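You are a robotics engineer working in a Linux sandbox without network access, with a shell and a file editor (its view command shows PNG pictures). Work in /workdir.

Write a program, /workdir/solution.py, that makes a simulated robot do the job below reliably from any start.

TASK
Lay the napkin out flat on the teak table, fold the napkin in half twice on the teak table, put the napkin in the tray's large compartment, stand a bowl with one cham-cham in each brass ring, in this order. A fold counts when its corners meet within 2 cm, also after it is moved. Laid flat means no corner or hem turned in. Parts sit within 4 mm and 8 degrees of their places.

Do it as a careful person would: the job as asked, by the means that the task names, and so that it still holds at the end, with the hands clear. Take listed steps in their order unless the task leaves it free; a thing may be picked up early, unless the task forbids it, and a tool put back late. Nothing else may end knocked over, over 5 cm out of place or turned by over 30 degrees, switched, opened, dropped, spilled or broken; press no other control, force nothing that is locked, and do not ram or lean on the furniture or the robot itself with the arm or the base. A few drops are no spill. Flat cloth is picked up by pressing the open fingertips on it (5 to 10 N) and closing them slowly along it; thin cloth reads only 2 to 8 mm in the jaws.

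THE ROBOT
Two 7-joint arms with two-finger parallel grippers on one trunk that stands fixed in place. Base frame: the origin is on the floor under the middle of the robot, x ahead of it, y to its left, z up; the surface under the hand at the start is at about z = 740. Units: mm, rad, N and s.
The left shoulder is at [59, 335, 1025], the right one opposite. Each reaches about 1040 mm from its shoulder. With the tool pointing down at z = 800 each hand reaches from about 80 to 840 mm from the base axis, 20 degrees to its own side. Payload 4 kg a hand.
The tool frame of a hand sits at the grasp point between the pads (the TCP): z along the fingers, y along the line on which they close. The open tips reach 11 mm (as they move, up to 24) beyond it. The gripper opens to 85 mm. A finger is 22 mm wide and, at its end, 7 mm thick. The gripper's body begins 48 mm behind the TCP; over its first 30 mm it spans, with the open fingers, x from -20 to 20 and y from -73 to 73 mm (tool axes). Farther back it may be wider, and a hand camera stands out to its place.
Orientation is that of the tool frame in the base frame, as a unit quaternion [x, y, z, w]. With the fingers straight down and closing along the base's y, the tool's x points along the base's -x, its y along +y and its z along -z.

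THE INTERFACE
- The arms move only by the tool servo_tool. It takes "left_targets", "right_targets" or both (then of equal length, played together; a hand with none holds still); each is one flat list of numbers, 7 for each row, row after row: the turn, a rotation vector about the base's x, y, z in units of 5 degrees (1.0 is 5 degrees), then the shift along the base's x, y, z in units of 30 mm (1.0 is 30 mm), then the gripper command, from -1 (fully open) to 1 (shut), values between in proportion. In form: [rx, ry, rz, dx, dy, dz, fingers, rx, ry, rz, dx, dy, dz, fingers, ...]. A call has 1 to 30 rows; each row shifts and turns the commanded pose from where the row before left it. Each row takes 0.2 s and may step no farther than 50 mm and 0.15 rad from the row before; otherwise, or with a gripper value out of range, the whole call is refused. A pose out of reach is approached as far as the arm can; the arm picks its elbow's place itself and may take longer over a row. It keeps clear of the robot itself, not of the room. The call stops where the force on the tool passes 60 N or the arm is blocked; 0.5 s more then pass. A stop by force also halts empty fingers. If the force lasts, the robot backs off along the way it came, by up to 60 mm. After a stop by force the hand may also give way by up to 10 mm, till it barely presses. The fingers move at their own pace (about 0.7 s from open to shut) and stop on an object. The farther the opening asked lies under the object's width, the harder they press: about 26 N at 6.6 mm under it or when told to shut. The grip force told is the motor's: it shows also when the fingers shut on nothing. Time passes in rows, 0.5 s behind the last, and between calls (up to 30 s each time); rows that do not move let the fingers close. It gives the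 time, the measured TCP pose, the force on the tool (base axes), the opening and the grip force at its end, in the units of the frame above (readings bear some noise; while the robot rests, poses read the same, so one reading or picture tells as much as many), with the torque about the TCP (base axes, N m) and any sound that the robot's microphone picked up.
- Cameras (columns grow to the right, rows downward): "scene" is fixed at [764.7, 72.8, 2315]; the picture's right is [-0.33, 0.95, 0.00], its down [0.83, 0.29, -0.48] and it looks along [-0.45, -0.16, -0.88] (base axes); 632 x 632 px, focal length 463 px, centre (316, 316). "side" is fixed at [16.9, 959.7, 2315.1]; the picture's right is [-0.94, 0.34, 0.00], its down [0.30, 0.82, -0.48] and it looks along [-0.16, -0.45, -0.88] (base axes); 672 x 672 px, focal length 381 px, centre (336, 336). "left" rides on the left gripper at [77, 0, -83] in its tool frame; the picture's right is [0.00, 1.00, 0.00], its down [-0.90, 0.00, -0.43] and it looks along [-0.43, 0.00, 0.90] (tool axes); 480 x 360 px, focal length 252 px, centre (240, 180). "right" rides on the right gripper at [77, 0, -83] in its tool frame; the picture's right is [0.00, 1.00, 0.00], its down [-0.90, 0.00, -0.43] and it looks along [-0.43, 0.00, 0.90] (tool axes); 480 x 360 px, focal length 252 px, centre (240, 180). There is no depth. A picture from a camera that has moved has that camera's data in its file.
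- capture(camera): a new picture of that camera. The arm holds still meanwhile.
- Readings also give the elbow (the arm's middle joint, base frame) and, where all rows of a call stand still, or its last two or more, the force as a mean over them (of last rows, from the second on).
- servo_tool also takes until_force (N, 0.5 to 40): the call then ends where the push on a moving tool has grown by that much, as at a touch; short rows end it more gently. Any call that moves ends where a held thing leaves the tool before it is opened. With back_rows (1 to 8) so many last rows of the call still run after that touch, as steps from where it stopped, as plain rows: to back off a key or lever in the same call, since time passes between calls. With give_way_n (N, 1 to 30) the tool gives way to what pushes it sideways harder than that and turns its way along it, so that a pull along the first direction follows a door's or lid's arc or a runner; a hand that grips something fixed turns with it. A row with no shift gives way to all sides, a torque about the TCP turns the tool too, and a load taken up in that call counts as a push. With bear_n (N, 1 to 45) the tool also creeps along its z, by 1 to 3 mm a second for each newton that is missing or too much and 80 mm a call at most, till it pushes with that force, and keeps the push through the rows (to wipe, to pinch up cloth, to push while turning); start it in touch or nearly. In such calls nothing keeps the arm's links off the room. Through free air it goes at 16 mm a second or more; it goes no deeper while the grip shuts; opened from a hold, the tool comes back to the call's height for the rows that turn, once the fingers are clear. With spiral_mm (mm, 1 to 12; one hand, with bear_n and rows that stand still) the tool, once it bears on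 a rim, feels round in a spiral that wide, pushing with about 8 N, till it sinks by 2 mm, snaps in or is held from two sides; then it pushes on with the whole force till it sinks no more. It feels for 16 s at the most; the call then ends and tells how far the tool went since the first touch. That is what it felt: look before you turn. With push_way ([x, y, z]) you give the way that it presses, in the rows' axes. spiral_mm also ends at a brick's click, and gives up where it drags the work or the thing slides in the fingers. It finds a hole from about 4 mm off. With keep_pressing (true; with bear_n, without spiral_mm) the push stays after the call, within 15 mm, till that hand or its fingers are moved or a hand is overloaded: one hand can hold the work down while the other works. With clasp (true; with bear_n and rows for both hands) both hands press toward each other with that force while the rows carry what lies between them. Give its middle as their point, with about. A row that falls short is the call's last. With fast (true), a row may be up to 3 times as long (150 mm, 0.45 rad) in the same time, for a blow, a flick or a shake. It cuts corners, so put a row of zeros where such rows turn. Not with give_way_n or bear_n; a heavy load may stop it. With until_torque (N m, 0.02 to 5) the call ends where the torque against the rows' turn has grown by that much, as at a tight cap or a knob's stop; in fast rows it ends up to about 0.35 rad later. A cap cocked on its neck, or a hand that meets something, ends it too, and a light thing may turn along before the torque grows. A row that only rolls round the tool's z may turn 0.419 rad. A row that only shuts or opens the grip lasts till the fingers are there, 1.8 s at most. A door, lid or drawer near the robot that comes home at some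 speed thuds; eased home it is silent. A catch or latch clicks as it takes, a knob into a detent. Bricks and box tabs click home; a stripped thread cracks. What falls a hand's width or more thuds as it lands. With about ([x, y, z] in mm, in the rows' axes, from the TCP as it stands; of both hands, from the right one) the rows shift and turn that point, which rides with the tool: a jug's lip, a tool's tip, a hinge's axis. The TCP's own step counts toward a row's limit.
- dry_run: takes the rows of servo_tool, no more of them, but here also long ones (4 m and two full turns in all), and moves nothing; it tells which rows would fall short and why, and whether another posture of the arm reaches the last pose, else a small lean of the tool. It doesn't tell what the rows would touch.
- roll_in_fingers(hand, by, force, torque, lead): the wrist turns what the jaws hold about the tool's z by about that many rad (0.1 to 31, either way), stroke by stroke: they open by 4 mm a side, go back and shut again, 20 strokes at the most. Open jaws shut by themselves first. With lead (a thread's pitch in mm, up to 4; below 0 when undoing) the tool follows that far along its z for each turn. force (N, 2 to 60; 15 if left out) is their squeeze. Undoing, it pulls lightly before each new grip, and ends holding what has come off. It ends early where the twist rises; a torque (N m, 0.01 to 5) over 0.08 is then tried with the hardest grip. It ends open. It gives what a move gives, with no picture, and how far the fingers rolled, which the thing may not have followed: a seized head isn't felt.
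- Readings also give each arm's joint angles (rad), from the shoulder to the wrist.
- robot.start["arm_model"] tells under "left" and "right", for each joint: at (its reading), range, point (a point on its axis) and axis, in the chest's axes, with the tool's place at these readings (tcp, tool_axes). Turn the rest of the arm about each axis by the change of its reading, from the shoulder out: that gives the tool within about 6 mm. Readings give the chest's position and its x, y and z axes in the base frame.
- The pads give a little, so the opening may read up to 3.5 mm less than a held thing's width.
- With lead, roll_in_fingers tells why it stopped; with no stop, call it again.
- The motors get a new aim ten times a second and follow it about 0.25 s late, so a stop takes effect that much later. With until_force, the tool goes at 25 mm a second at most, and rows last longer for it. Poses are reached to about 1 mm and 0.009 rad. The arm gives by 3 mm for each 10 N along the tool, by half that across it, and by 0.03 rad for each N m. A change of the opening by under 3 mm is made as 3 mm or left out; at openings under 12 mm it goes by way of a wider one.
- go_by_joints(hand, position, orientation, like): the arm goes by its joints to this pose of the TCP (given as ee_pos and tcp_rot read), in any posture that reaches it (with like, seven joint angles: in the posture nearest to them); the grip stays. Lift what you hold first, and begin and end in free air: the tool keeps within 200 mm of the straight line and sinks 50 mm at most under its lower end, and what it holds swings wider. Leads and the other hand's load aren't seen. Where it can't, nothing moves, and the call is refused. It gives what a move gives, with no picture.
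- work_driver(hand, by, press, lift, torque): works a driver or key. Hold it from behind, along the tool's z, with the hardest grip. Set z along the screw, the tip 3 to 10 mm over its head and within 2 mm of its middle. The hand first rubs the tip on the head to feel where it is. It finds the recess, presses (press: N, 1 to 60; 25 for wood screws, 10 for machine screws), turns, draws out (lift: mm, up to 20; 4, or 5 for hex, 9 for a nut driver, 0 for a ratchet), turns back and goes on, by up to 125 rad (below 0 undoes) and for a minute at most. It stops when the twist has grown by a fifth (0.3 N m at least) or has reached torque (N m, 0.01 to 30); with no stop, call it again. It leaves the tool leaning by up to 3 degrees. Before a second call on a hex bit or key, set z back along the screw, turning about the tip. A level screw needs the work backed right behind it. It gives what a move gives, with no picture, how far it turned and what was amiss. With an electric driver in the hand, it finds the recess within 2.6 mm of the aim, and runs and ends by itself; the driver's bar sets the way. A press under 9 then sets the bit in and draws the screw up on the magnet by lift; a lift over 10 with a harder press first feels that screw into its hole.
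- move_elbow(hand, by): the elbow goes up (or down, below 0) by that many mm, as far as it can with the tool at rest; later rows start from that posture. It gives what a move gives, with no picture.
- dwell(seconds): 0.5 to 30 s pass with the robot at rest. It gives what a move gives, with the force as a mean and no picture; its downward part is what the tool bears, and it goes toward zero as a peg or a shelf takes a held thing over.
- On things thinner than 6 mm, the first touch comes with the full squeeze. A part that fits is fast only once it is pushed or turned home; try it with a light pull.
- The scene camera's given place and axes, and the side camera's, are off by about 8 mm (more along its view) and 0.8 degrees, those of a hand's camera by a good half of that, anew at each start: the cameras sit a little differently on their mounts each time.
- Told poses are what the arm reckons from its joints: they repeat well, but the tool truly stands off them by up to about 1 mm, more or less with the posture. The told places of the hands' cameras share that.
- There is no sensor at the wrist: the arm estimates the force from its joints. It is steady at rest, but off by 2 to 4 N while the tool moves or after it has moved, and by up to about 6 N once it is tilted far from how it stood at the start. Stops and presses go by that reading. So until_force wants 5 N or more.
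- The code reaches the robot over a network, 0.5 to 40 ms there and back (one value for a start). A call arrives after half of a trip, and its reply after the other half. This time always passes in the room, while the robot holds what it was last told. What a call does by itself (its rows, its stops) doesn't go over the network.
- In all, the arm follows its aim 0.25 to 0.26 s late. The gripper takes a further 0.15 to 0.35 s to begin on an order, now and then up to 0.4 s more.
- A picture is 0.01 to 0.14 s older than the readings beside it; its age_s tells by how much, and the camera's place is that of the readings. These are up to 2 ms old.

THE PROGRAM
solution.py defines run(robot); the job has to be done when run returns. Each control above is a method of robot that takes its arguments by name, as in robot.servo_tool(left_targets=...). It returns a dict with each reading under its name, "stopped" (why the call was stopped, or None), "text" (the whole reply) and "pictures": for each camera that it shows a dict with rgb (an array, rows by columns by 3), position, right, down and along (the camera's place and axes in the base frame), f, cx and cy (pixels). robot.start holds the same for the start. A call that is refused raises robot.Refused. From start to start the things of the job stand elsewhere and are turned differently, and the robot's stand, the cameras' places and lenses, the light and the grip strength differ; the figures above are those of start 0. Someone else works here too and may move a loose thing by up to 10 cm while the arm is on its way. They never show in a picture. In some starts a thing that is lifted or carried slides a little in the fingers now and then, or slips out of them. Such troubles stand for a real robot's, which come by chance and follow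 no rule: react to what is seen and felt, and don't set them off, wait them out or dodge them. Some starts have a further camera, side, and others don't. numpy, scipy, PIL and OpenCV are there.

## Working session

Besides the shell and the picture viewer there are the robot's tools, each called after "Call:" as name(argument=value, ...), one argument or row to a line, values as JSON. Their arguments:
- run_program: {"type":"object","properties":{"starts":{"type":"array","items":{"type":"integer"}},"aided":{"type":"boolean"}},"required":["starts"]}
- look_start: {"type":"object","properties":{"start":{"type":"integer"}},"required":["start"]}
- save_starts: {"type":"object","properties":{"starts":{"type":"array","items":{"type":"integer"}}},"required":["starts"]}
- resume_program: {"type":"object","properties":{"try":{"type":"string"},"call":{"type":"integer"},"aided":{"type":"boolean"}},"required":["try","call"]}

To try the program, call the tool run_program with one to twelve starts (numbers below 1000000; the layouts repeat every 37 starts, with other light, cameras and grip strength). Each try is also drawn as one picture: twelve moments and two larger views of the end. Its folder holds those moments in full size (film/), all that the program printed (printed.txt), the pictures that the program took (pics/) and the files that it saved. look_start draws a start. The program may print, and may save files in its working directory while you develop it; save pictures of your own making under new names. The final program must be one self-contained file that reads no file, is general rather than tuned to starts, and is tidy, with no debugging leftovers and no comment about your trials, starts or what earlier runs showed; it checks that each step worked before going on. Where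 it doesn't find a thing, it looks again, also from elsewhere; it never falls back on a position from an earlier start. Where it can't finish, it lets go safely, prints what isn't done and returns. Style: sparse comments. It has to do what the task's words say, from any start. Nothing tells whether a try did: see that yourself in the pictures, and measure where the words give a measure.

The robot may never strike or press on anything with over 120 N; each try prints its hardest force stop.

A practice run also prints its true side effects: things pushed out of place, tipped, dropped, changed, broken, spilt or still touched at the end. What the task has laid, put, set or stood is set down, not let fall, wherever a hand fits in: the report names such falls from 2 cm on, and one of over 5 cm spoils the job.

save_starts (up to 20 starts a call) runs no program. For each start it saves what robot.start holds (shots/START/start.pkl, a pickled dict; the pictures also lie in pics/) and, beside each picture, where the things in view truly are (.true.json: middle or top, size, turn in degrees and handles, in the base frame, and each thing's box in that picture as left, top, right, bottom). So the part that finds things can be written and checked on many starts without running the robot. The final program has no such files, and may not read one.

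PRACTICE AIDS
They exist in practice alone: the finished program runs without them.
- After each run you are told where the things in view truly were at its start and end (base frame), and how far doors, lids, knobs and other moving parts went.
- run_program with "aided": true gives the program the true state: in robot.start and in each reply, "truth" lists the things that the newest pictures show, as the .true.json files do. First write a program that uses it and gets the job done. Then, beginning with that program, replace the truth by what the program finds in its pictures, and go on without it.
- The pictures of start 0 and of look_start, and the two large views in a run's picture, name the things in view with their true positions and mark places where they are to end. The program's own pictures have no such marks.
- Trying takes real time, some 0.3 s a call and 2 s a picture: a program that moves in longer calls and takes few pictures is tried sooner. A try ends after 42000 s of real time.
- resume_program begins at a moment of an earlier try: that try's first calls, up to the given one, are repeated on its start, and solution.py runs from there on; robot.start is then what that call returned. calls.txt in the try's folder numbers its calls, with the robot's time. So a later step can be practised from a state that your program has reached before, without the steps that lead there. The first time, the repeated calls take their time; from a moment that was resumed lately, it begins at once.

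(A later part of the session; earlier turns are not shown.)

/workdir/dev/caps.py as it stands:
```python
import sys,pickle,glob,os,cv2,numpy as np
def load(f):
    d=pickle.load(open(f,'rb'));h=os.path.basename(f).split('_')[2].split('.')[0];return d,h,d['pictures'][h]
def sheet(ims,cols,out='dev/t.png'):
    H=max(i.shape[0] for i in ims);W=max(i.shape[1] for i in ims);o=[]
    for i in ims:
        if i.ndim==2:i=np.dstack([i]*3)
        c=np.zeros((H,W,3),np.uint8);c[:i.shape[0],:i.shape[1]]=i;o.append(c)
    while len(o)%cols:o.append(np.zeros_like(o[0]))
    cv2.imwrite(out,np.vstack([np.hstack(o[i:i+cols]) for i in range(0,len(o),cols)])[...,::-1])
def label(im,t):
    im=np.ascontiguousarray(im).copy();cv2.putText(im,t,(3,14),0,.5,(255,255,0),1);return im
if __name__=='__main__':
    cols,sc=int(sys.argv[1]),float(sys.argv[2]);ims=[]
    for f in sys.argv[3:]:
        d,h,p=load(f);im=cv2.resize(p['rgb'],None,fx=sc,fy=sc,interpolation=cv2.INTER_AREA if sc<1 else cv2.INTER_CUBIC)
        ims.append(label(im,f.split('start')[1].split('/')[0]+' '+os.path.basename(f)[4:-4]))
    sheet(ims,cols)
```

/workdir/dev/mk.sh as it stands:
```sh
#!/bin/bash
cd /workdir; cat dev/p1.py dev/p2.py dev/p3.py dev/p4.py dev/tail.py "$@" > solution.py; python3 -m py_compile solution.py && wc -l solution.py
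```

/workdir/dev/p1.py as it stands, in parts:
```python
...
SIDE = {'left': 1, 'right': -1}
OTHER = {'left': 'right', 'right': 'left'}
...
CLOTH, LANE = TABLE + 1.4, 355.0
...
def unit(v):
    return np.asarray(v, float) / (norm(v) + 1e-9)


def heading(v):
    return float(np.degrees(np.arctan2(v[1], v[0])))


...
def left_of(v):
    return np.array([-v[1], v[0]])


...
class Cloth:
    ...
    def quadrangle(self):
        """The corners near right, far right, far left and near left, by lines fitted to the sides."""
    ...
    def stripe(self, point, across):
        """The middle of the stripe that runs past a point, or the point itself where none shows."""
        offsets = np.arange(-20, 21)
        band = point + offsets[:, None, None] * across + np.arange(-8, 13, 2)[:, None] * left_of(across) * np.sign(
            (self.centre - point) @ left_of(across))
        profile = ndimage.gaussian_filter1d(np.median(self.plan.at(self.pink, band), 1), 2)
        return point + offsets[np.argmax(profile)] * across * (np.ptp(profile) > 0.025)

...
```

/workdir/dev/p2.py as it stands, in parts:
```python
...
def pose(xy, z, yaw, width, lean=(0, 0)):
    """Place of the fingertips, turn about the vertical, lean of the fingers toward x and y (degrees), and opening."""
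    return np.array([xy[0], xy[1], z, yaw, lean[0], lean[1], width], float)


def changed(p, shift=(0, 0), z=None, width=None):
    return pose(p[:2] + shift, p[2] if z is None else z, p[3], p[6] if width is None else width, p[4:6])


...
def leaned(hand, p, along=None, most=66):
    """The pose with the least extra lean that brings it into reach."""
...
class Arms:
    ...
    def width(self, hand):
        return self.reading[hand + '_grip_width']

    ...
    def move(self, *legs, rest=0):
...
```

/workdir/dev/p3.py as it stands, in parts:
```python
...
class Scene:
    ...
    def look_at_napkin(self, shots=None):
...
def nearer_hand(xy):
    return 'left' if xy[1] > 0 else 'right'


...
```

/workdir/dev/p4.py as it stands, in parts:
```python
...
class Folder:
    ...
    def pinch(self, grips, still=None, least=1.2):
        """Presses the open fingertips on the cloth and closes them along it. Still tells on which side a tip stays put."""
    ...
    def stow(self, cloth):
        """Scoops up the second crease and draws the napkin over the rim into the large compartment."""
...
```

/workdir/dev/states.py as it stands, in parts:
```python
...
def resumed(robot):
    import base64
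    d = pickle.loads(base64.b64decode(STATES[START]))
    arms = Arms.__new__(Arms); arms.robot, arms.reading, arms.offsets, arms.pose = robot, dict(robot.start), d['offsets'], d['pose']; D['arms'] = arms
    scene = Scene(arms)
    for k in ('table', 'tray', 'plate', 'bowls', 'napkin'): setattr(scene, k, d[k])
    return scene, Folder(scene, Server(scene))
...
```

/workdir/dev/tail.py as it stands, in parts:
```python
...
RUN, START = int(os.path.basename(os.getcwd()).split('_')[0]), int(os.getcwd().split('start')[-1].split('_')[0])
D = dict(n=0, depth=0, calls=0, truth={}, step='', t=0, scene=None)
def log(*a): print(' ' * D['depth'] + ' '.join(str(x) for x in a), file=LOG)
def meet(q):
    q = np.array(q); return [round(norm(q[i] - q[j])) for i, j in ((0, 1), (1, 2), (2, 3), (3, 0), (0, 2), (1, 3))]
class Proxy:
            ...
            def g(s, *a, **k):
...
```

View /workdir/dev/t.png

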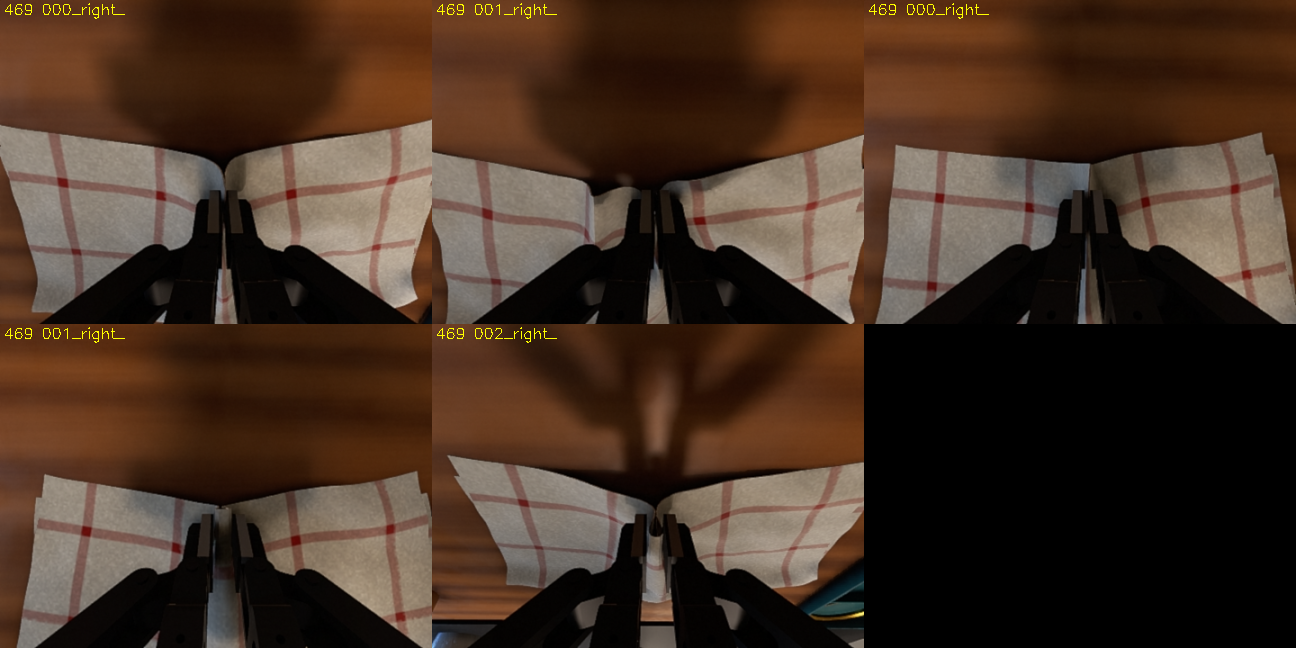

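```bash
cd /workdir
cut -c1-150 runs/038_start469/log.txt | head -24
```

```text
[[496.0, 103.0, 741.0], [486.0, 99.0, 741.0], [488.0, -216.0, 741.0], [503.0, -212.0, 741.0]]
> pinch {'right': array([ 475.2,  -56.5,  746. , -180. ,   25. ,    0. ,   46. ])}
 #3 servo 159.3 l [ 300.3  619.8 1041.9] F[-0.1 -1.2 -0.4] w85.1/0.0 r [468.5 -56.7 860.7] F[ 0.2 -1.2  0.9] w46.5/0.1  
 #4 servo 160.6 r [468.6 -57.  791.3] F[-0.5 -1.4 -0.8] w46.5/0.1  
 #5 servo 162.1 r [468.5 -56.7 764.9] F[-1.4 -2.   4. ] w46.7/1.0  
 #6 servo 167.3 r [468.3 -56.3 767.4] F[ 0.2 -2.4  5.8] w2.8/39.0  
 #7 servo 168.2 r [466.9 -57.  772.5] F[-0.5 -1.9 -0.2] w2.8/38.8  
 #8 servo 169.2 r [467.7 -56.7 789.5] F[-0.7 -0.7  1.2] w2.8/38.7  
#10 cap_000_right_.pkl
RESULT 7.5 25 46 reads 2.8 moved [[18, -24], [16, -22], [20, 28], [20, 32]]
#11 servo 174.7 r [468.5 -56.8 795.5] F[ 1.3 -2.3 -1. ] w46.0/0.1  
> pinch {'right': array([ 487.8,  -48. ,  746. , -180. ,   25. ,    0. ,   46. ])}
 #13 servo 175.8 l [ 300.3  619.4 1042.1] F[ 0.5 -0.7 -0.3] w85.1/0.1 r [468.2 -56.5 861. ] F[ 0.4 -1.7 -0.8] w46.0/0.1  
 #14 servo 176.7 l [ 300.2  619.4 1042.2] F[ 0.3 -0.9  0. ] w85.1/0.0 r [481.2 -48.1 859.6] F[ 0.  -1.7 -1. ] w46.0/0.0  
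 #15 servo 178.0 r [481.1 -48.5 788.4] F[ 0.7 -1.7 -0.2] w46.0/0.0  
 #16 servo 179.5 r [481.9 -47.6 765.5] F[-1.6 -4.6  8.3] w46.5/1.9  
 #17 servo 183.4 r [482.  -47.8 767.9] F[-1.1 -4.5 13.7] w10.8/35.7  
 #18 servo 184.6 r [482.  -47.8 767.9] F[-1.1 -4.5 13.6] w10.8/35.4  
 #19 servo 185.7 r [482.  -47.8 767.9] F[-1.1 -4.5 13.7] w10.8/35.4  
 #20 servo 186.8 r [482.  -47.8 767.9] F[-1.1 -4.5 13.7] w10.8/35.5  
 #21 servo 187.7 r [479.6 -48.  768.5] F[ 0.  -1.6  0. ] w10.8/34.7  
 #22 servo 188.7 r [480.4 -48.7 785.9] F[-1.1 -2.3 -0.1] w10.3/34.3  
#24 cap_001_right_.pkl
RESULT 16 25 46 reads 10.3 moved [[16, -23], [12, -15], [6, 6], [6, 6]]
```

```bash
cd /workdir && cat > dev/x10.py <<'E'
def truth(robot):
    rep = robot.r.capture(camera='scene'); D['calls'] += 1
    return np.array([t for t in rep['truth'] if t['name'] == 'napkin'][0]['own_corners'])
def fold2(f, cloth, robot, insets, tilts, bias=0, drag=45, low=20, width=46):
    arms = f.arms
    corners = cloth.quadrangle()
    ahead = unit(corners[:2].sum(0) - corners[2:].sum(0)); out = left_of(ahead)
    near = corners[::3].mean(0)
    far_hand = nearer_hand(cloth.centre)
    grips = {}
    for hand, inset, tilt, yaw in zip((far_hand, OTHER[far_hand]), insets, tilts, (180, 0)):
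        spot = cloth.stripe(near + inset * out, ahead) + bias * ahead
        grips[hand] = pose(spot + 11 * np.cos(np.radians(tilt)) * np.sign(tilt) * out, CLOTH + 11 * abs(np.sin(np.radians(tilt))), heading(out) + yaw * SIDE[hand], width, tilt * out)
    c0 = truth(robot)
    f.pinch(grips, least=0)
    log('RESULT reads', [arms.width(h) for h in grips], 'moved', (truth(robot) - c0)[:, :2].round().astype(int).tolist())
    here = np.mean([g[:2] for g in grips.values()], 0)
    def at(xy, height, width=0, step=30):
        return dict({h: leaned(h, changed(g, xy - here, g[2] + height, width)) for h, g in grips.items()}, step=step)
    end = here + (f.scene.tray[1, 1] + 75 + low - here[1]) / ahead[1] * ahead
    hanging = 140
    curve = ((0, 1.1), (0.2, 0.92), (0.42, 0.78), (0.64, 0.58), (0.83, 0.35), (0.95, 0.16), (1, 0))
    arms.move(at(here, hanging + 25, step=20), at(end - (hanging + drag) * ahead, hanging + 25, step=20), rest=2)
    log('RESULT hung', (truth(robot) - [*(end - (hanging + drag) * ahead), 740]).round().astype(int).tolist())
    arms.move(*[at(end - (1 - done) * (hanging + drag) * ahead, max(height * hanging, 14), step=20 if done < 0.9 else 14) for done, height in curve], at(end + low * ahead, 12, step=10))
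    log('RESULT laid', meet(truth(robot)))
    end = end + low * ahead
    arms.move(dict(at(end + 12 * ahead, 12, 24), rows=2), {}, {}, at(end + 43 * ahead, 11, 24, step=12), at(end + 43 * ahead, 60, 24))
    f.scene.napkin = here + (end - here) @ ahead * ahead - 70 * ahead + (77 - np.mean(insets)) * out
    D['last'] = 'fold2'
def trial(robot):
    scene, f = resumed(robot); arms = scene.arms
    V = RUN - 39; D['tag'] = f' V{V}'
    cloth = scene.look_at_napkin()
    fold2(f, cloth, robot, *[([75], [25]), ([135, 15], [18, 30]), ([55], [25])][V])
    cloth = scene.look_at_napkin()
    f.stow(cloth); scene.look_at_napkin()
E
dev/mk.sh dev/states.py dev/x10.py; cat > dev/res.sh <<'E'
#!/bin/bash
cd /workdir; for r in "$@"; do echo "== $r"; grep -h "RESULT\|= TRUE \[\|Trace\|Error\|TROUBLE\|Trouble" $r/log.txt | cut -c1-200; done
E
chmod +x dev/res.sh
```

```text
1414 solution.py
```

Call:
resume_program(
  try="033_start469",
  call=85,
  aided=true,
)

```text
start 469: the program ran to its end; ended at 218 s after 35 calls; force stops 0; side effects: none; picture: runs/039_start469/film.png
truly, at the start (base frame, mm): napkin middle [337.0, -46.0, 763.0], its own corners [[424.0, -115.0, 741.0], [403.0, -17.0, 741.0], [369.0, 60.0, 741.0], [213.0, -90.0, 741.0]], 27% lying open; teak table top [483.0, -42.0, 740.0], turned 90.0 degrees; tray's large compartment top [434.0, -350.0, 744.0], turned 90.0 degrees; steel katori bowl middle [318.0, 373.0, 754.0], turned 28.0 degrees; coconut cham-cham middle [537.0, 253.0, 755.0], turned -162.0 degrees; steel katori bowl middle [315.0, 255.0, 754.0], turned -178.0 degrees; coconut cham-cham middle [554.0, 200.0, 755.0], turned -162.0 degrees; sweets plate middle [546.0, 227.0, 748.0], turned 108.0 degrees; teal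 tray middle [383.0, -350.0, 749.0], turned -90.0 degrees; chrome bezel middle [515.0, 522.0, 743.0], turned -90.0 degrees; stove knob middle [605.0, 525.0, 751.0], turned -55.0 degrees
truly, at the end (base frame, mm): napkin middle [423.0, -360.0, 748.0], its own corners [[510.0, -290.0, 745.0], [483.0, -272.0, 746.0], [479.0, -274.0, 745.0], [493.0, -286.0, 745.0]], 27% lying open; teak table top [483.0, -42.0, 740.0], turned 90.0 degrees; tray's large compartment top [434.0, -350.0, 744.0], turned 90.0 degrees; steel katori bowl middle [318.0, 373.0, 754.0], turned 28.0 degrees; coconut cham-cham middle [537.0, 253.0, 755.0], turned -162.0 degrees; steel katori bowl middle [315.0, 255.0, 754.0], turned -178.0 degrees; coconut cham-cham middle [554.0, 200.0, 755.0], turned -162.0 degrees; teal tray middle [383.0, -350.0, 749.0], turned -90.0 degrees
```

Call:
resume_program(
  try="033_start469",
  call=85,
  aided=true,
)

```text
start 469: the program ran to its end; ended at 220 s after 35 calls; force stops 0; side effects: none; picture: runs/040_start469/film.png
truly, at the start (base frame, mm): napkin middle [337.0, -46.0, 763.0], its own corners [[424.0, -115.0, 741.0], [403.0, -17.0, 741.0], [369.0, 60.0, 741.0], [213.0, -90.0, 741.0]], 27% lying open; teak table top [483.0, -42.0, 740.0], turned 90.0 degrees; tray's large compartment top [434.0, -350.0, 744.0], turned 90.0 degrees; steel katori bowl middle [318.0, 373.0, 754.0], turned 28.0 degrees; coconut cham-cham middle [537.0, 253.0, 755.0], turned -162.0 degrees; steel katori bowl middle [315.0, 255.0, 754.0], turned -178.0 degrees; coconut cham-cham middle [554.0, 200.0, 755.0], turned -162.0 degrees; sweets plate middle [546.0, 227.0, 748.0], turned 108.0 degrees; teal tray middle [383.0, -350.0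, 749.0], turned -90.0 degrees; chrome bezel middle [515.0, 522.0, 743.0], turned -90.0 degrees; stove knob middle [605.0, 525.0, 751.0], turned -55.0 degrees
truly, at the end (base frame, mm): napkin middle [431.0, -357.0, 748.0], its own corners [[514.0, -278.0, 745.0], [499.0, -279.0, 746.0], [493.0, -281.0, 745.0], [502.0, -282.0, 745.0]], 27% lying open; teak table top [483.0, -42.0, 740.0], turned 90.0 degrees; tray's large compartment top [434.0, -350.0, 744.0], turned 90.0 degrees; steel katori bowl middle [318.0, 373.0, 754.0], turned 28.0 degrees; coconut cham-cham middle [537.0, 253.0, 755.0], turned -162.0 degrees; steel katori bowl middle [315.0, 255.0, 754.0], turned -178.0 degrees; coconut cham-cham middle [554.0, 200.0, 755.0], turned -162.0 degrees; teal tray middle [383.0, -350.0, 749.0], turned -90.0 degrees
```

Call:
resume_program(
  try="033_start469",
  call=85,
  aided=true,
)

```text
start 469: the program ran to its end; ended at 212 s after 35 calls; force stops 0; side effects: none; picture: runs/041_start469/film.png
truly, at the start (base frame, mm): napkin middle [337.0, -46.0, 763.0], its own corners [[424.0, -115.0, 741.0], [403.0, -17.0, 741.0], [369.0, 60.0, 741.0], [213.0, -90.0, 741.0]], 27% lying open; teak table top [483.0, -42.0, 740.0], turned 90.0 degrees; tray's large compartment top [434.0, -350.0, 744.0], turned 90.0 degrees; steel katori bowl middle [318.0, 373.0, 754.0], turned 28.0 degrees; coconut cham-cham middle [537.0, 253.0, 755.0], turned -162.0 degrees; steel katori bowl middle [315.0, 255.0, 754.0], turned -178.0 degrees; coconut cham-cham middle [554.0, 200.0, 755.0], turned -162.0 degrees; sweets plate middle [546.0, 227.0, 748.0], turned 108.0 degrees; teal tray middle [383.0, -350.0, 749.0], turned -90.0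 degrees; chrome bezel middle [515.0, 522.0, 743.0], turned -90.0 degrees; stove knob middle [605.0, 525.0, 751.0], turned -55.0 degrees
truly, at the end (base frame, mm): napkin middle [426.0, -364.0, 748.0], its own corners [[508.0, -293.0, 745.0], [488.0, -276.0, 745.0], [488.0, -279.0, 745.0], [501.0, -294.0, 745.0]], 27% lying open; teak table top [483.0, -42.0, 740.0], turned 90.0 degrees; tray's large compartment top [434.0, -350.0, 744.0], turned 90.0 degrees; steel katori bowl middle [318.0, 373.0, 754.0], turned 28.0 degrees; coconut cham-cham middle [537.0, 253.0, 755.0], turned -162.0 degrees; steel katori bowl middle [315.0, 255.0, 754.0], turned -178.0 degrees; coconut cham-cham middle [554.0, 200.0, 755.0], turned -162.0 degrees; teal tray middle [383.0, -350.0, 749.0], turned -90.0 degrees
```

```bash
cd /workdir; dev/res.sh runs/039* runs/04[01]*; python3 dev/cl.py 3 400 runs/039* runs/04[01]*
```

```text
== runs/039_start469
= TRUE [[496, 103, 741], [486, 99, 741], [488, -216, 741], [503, -212, 741]] 0.5 757.0 meet [11, 315, 16, 315, 319, 311]
RESULT reads [2.3] moved [[5, -25], [4, -22], [3, 22], [-2, 28]]
RESULT hung [[68, 40, 31], [66, 13, 22], [61, -7, 24], [62, -11, 29]]
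RESULT laid [14, 6, 13, 19, 18, 17]
= TRUE [[515, -55, 741], [493, -37, 741], [488, -41, 741], [495, -54, 741]] 0.27 778.0 meet [28, 6, 15, 20, 30, 17]
= TRUE [[510, -290, 745], [483, -272, 746], [479, -274, 745], [493, -286, 745]] 0.27 770.0 meet [32, 5, 18, 17, 35, 17]
== runs/040_start469
= TRUE [[496, 103, 741], [486, 99, 741], [488, -216, 741], [503, -212, 741]] 0.5 757.0 meet [11, 315, 16, 315, 319, 311]
RESULT reads [2.8, 2.3] moved [[7, -28], [3, -23], [6, 29], [9, 32]]
RESULT hung [[70, 50, 35], [55, 30, 27], [53, 7, 24], [65, 8, 33]]
RESULT laid [16, 10, 41, 49, 24, 47]
= TRUE [[506, -50, 747], [491, -50, 744], [485, -57, 741], [490, -90, 741]] 0.26 767.0 meet [15, 10, 33, 43, 23, 40]
= TRUE [[514, -278, 745], [499, -279, 746], [493, -281, 745], [502, -282, 745]] 0.27 770.0 meet [15, 6, 9, 13, 21, 4]
== runs/041_start469
= TRUE [[496, 103, 741], [486, 99, 741], [488, -216, 741], [503, -212, 741]] 0.5 757.0 meet [11, 315, 16, 315, 319, 311]
RESULT reads [2.3] moved [[-1, -25], [-2, -21], [-9, 15], [-11, 19]]
RESULT hung [[70, 32, 24], [63, 10, 17], [66, -3, 19], [73, -7, 29]]
RESULT laid [15, 8, 32, 31, 14, 39]
= TRUE [[490, -39, 741], [475, -32, 742], [475, -38, 741], [494, -63, 741]] 0.27 771.0 meet [17, 6, 31, 24, 15, 36]
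= TRUE [[508, -293, 745], [488, -276, 745], [488, -279, 745], [501, -294, 745]] 0.27 772.0 meet [26, 3, 20, 7, 24, 22]
```

View /workdir/dev/t.png

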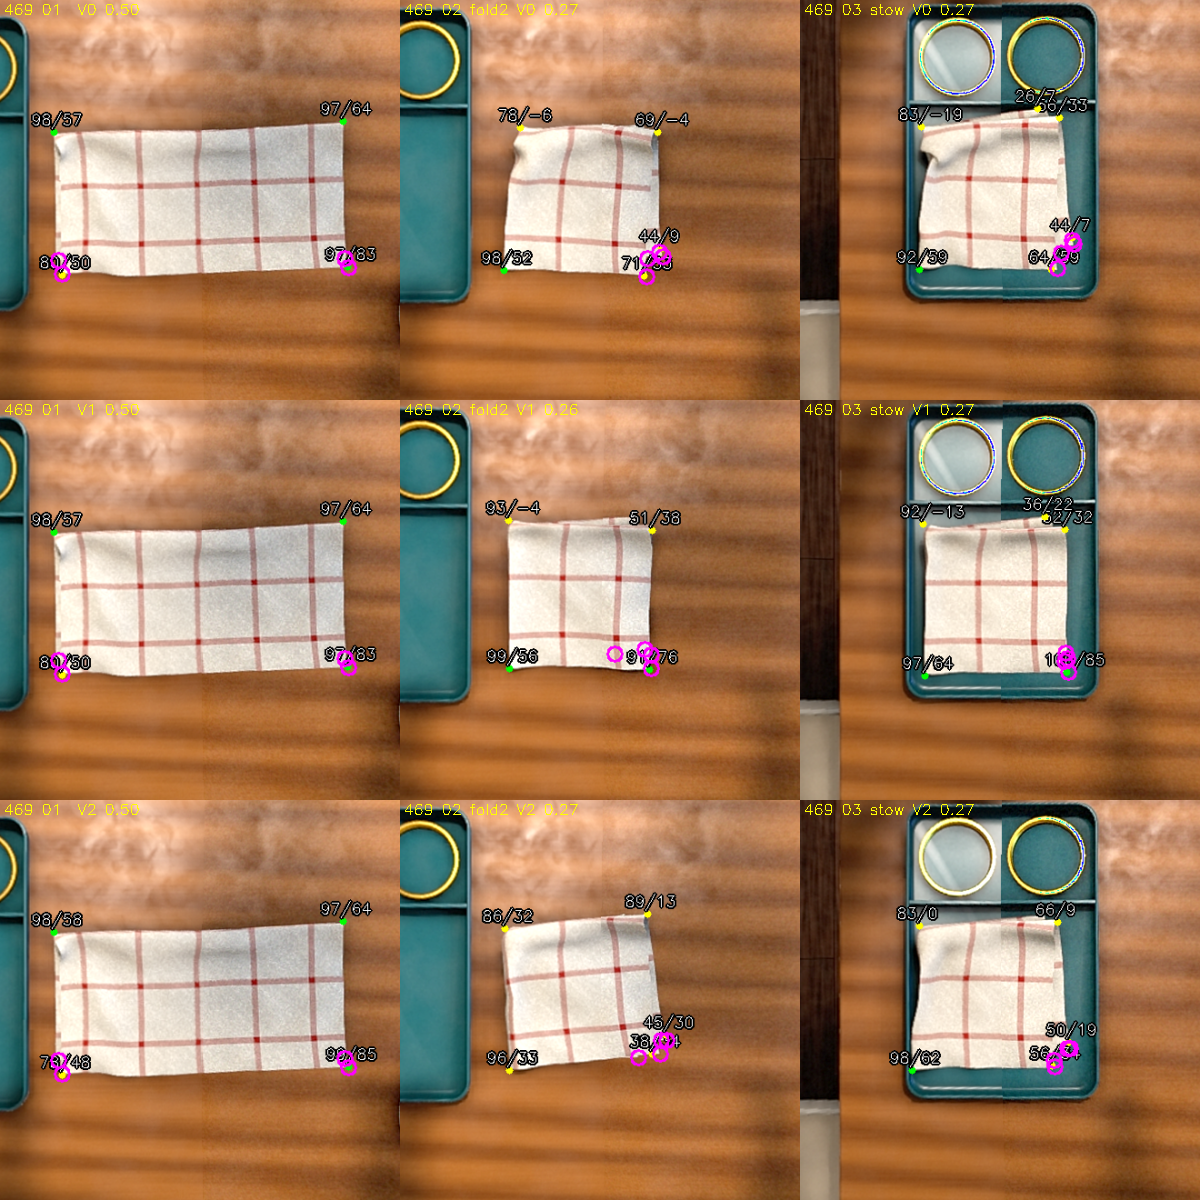

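```bash
cd /workdir
cat > dev/t16.py <<'E'
import sys,glob,pickle,numpy as np
for r in sorted(sum([glob.glob(a) for a in sys.argv[1:]],[])):
    fs=sorted(glob.glob(r+'/cloth_*.pkl'));ds=[pickle.load(open(f,'rb')) for f in fs]
    for a,b in zip(ds,ds[1:]):
        if not b['truth'] or not a['truth']: continue
        p,q=(np.array(d['truth'][0]['own_corners']) for d in (a,b))
        if b['after'].startswith('fold_first'):
            far=p[:,0]>p[:,0].mean();left=p[:,1]>p[:,1].mean()
            try: print(r[5:],'fold1 open %.2f'%a['truth'][0]['lies_open'],'top-bottom L,R',[(q[far&s]-q[~far&s])[0].astype(int).tolist() for s in (left,~left)],b['after'][10:])
            except Exception as e: print(r,'?')
E
python3 dev/t16.py 'runs/01[2-9]*' 'runs/02[01]*' 'runs/033*'
```

```text
020_start22 fold1 open 0.89 top-bottom L,R [[-38, 45, 12], [7, 33, -12]] 
020_start3 fold1 open 0.90 top-bottom L,R [[-20, 40, 3], [16, 34, 2]] 
020_start50 fold1 open 0.93 top-bottom L,R [[-32, 15, 0], [-27, 8, 1]] 
021_start41 fold1 open 0.97 top-bottom L,R [[6, 1, 0], [4, 2, 0]] 
021_start54 fold1 open 0.97 top-bottom L,R [[3, -7, 1], [6, 2, 0]] 
021_start77 fold1 open 0.97 top-bottom L,R [[3, -9, 10], [4, -2, 0]] 
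021_start87 fold1 open 0.97 top-bottom L,R [[1, -11, 1], [5, -8, 0]] 
033_start449 fold1 open 0.93 top-bottom L,R [[9, 3, 0], [4, 7, 0]] 
033_start469 fold1 open 0.93 top-bottom L,R [[10, 4, 0], [15, 4, 0]] 
```

```bash
cd /workdir && python3 dev/cl.py 7 228 runs/033_start452 runs/033_start457 runs/033_start466 runs/033_start471 runs/033_start469; grep -h "^>\|TROUBLE" runs/033_start452/log.txt runs/033_start457/log.txt | grep -v "look_at\|put_back" | sed 's/array//g' | cut -c1-190
```

```text
> survey
> pull_apart {'left': ([559.3,  19.7, 741.4, 166.1,   0. ,   0. ,   0. ]), 'right': ([ 367.5,  -59.2,  741.4, -247. ,    0. ,    0. ,    0. ])} {'left': ([550. ,  34.2, 741.4, 180.7,   0. , 
> pull_apart {'left': ([484.3,  51. , 741.4, 151.9,   0. ,   0. ,   0. ]), 'right': ([ 407.3,  -95. ,  741.4, -192.3,    0. ,    0. ,    0. ])} {'left': ([480.1,  34.2, 741.4, 207.1,   0. , 
> spread {'left': ([465.6,  15.8, 741.4, 133.7,   0. ,   0. ,  46. ]), 'right': ([ 400.2, -207.2,  741.4, -200.1,    0. ,    0. ,   46. ])} -90
 TROUBLE stopped in row 9 (left hand): the held thing left the tool; the commanded pose is now the measured one
> let_go
> pull_apart {'left': ([515.2, -20. , 741.4, 175. ,   0. ,   0. ,   0. ]), 'right': ([ 528.9, -178.8,  741.4, -190.5,    0. ,    0. ,    0. ])} {'left': ([504.3,  34.2, 741.4, 227. ,   0. , 
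> pull_apart {'left': ([509.2, -54.5, 741.4, 134. ,   0. ,   0. ,   0. ]), 'right': ([ 455.9, -189.5,  741.4, -265.5,    0. ,    0. ,    0. ])} {'left': ([515.1,  21.6, 741.4, 206.3,   0. , 
> toss
> survey
> toss
  TROUBLE the pinch missed the cloth
 TROUBLE the pinch missed the cloth
> let_go
> toss
> toss
> pull_apart {'left': ([536.8, 345.2, 741.4, 170.1,   0. ,   0. ,   0. ]), 'right': ([ 538.9,  209.5,  742.5, -197.3,    5.7,   -1.8,    0. ])} {'left': ([527.6, 423.1, 741.4, 223.9,   0. , 
> pull_apart {'left': ([521.3, 417.5, 741.4, 159.3,   0. ,   0. ,   0. ]), 'right': ([ 464.7,  228.7,  741.4, -252.2,    0. ,    0. ,    0. ])} {'left': ([510.1, 427.2, 741.4, 211.7,   0. , 
> spread {'left': ([492.5, 398.4, 741.4, 136.2,   0. ,   0. ,  46. ]), 'right': ([ 460.1,  221.2,  741.4, -204.9,    0. ,    0. ,   46. ])} -90
```

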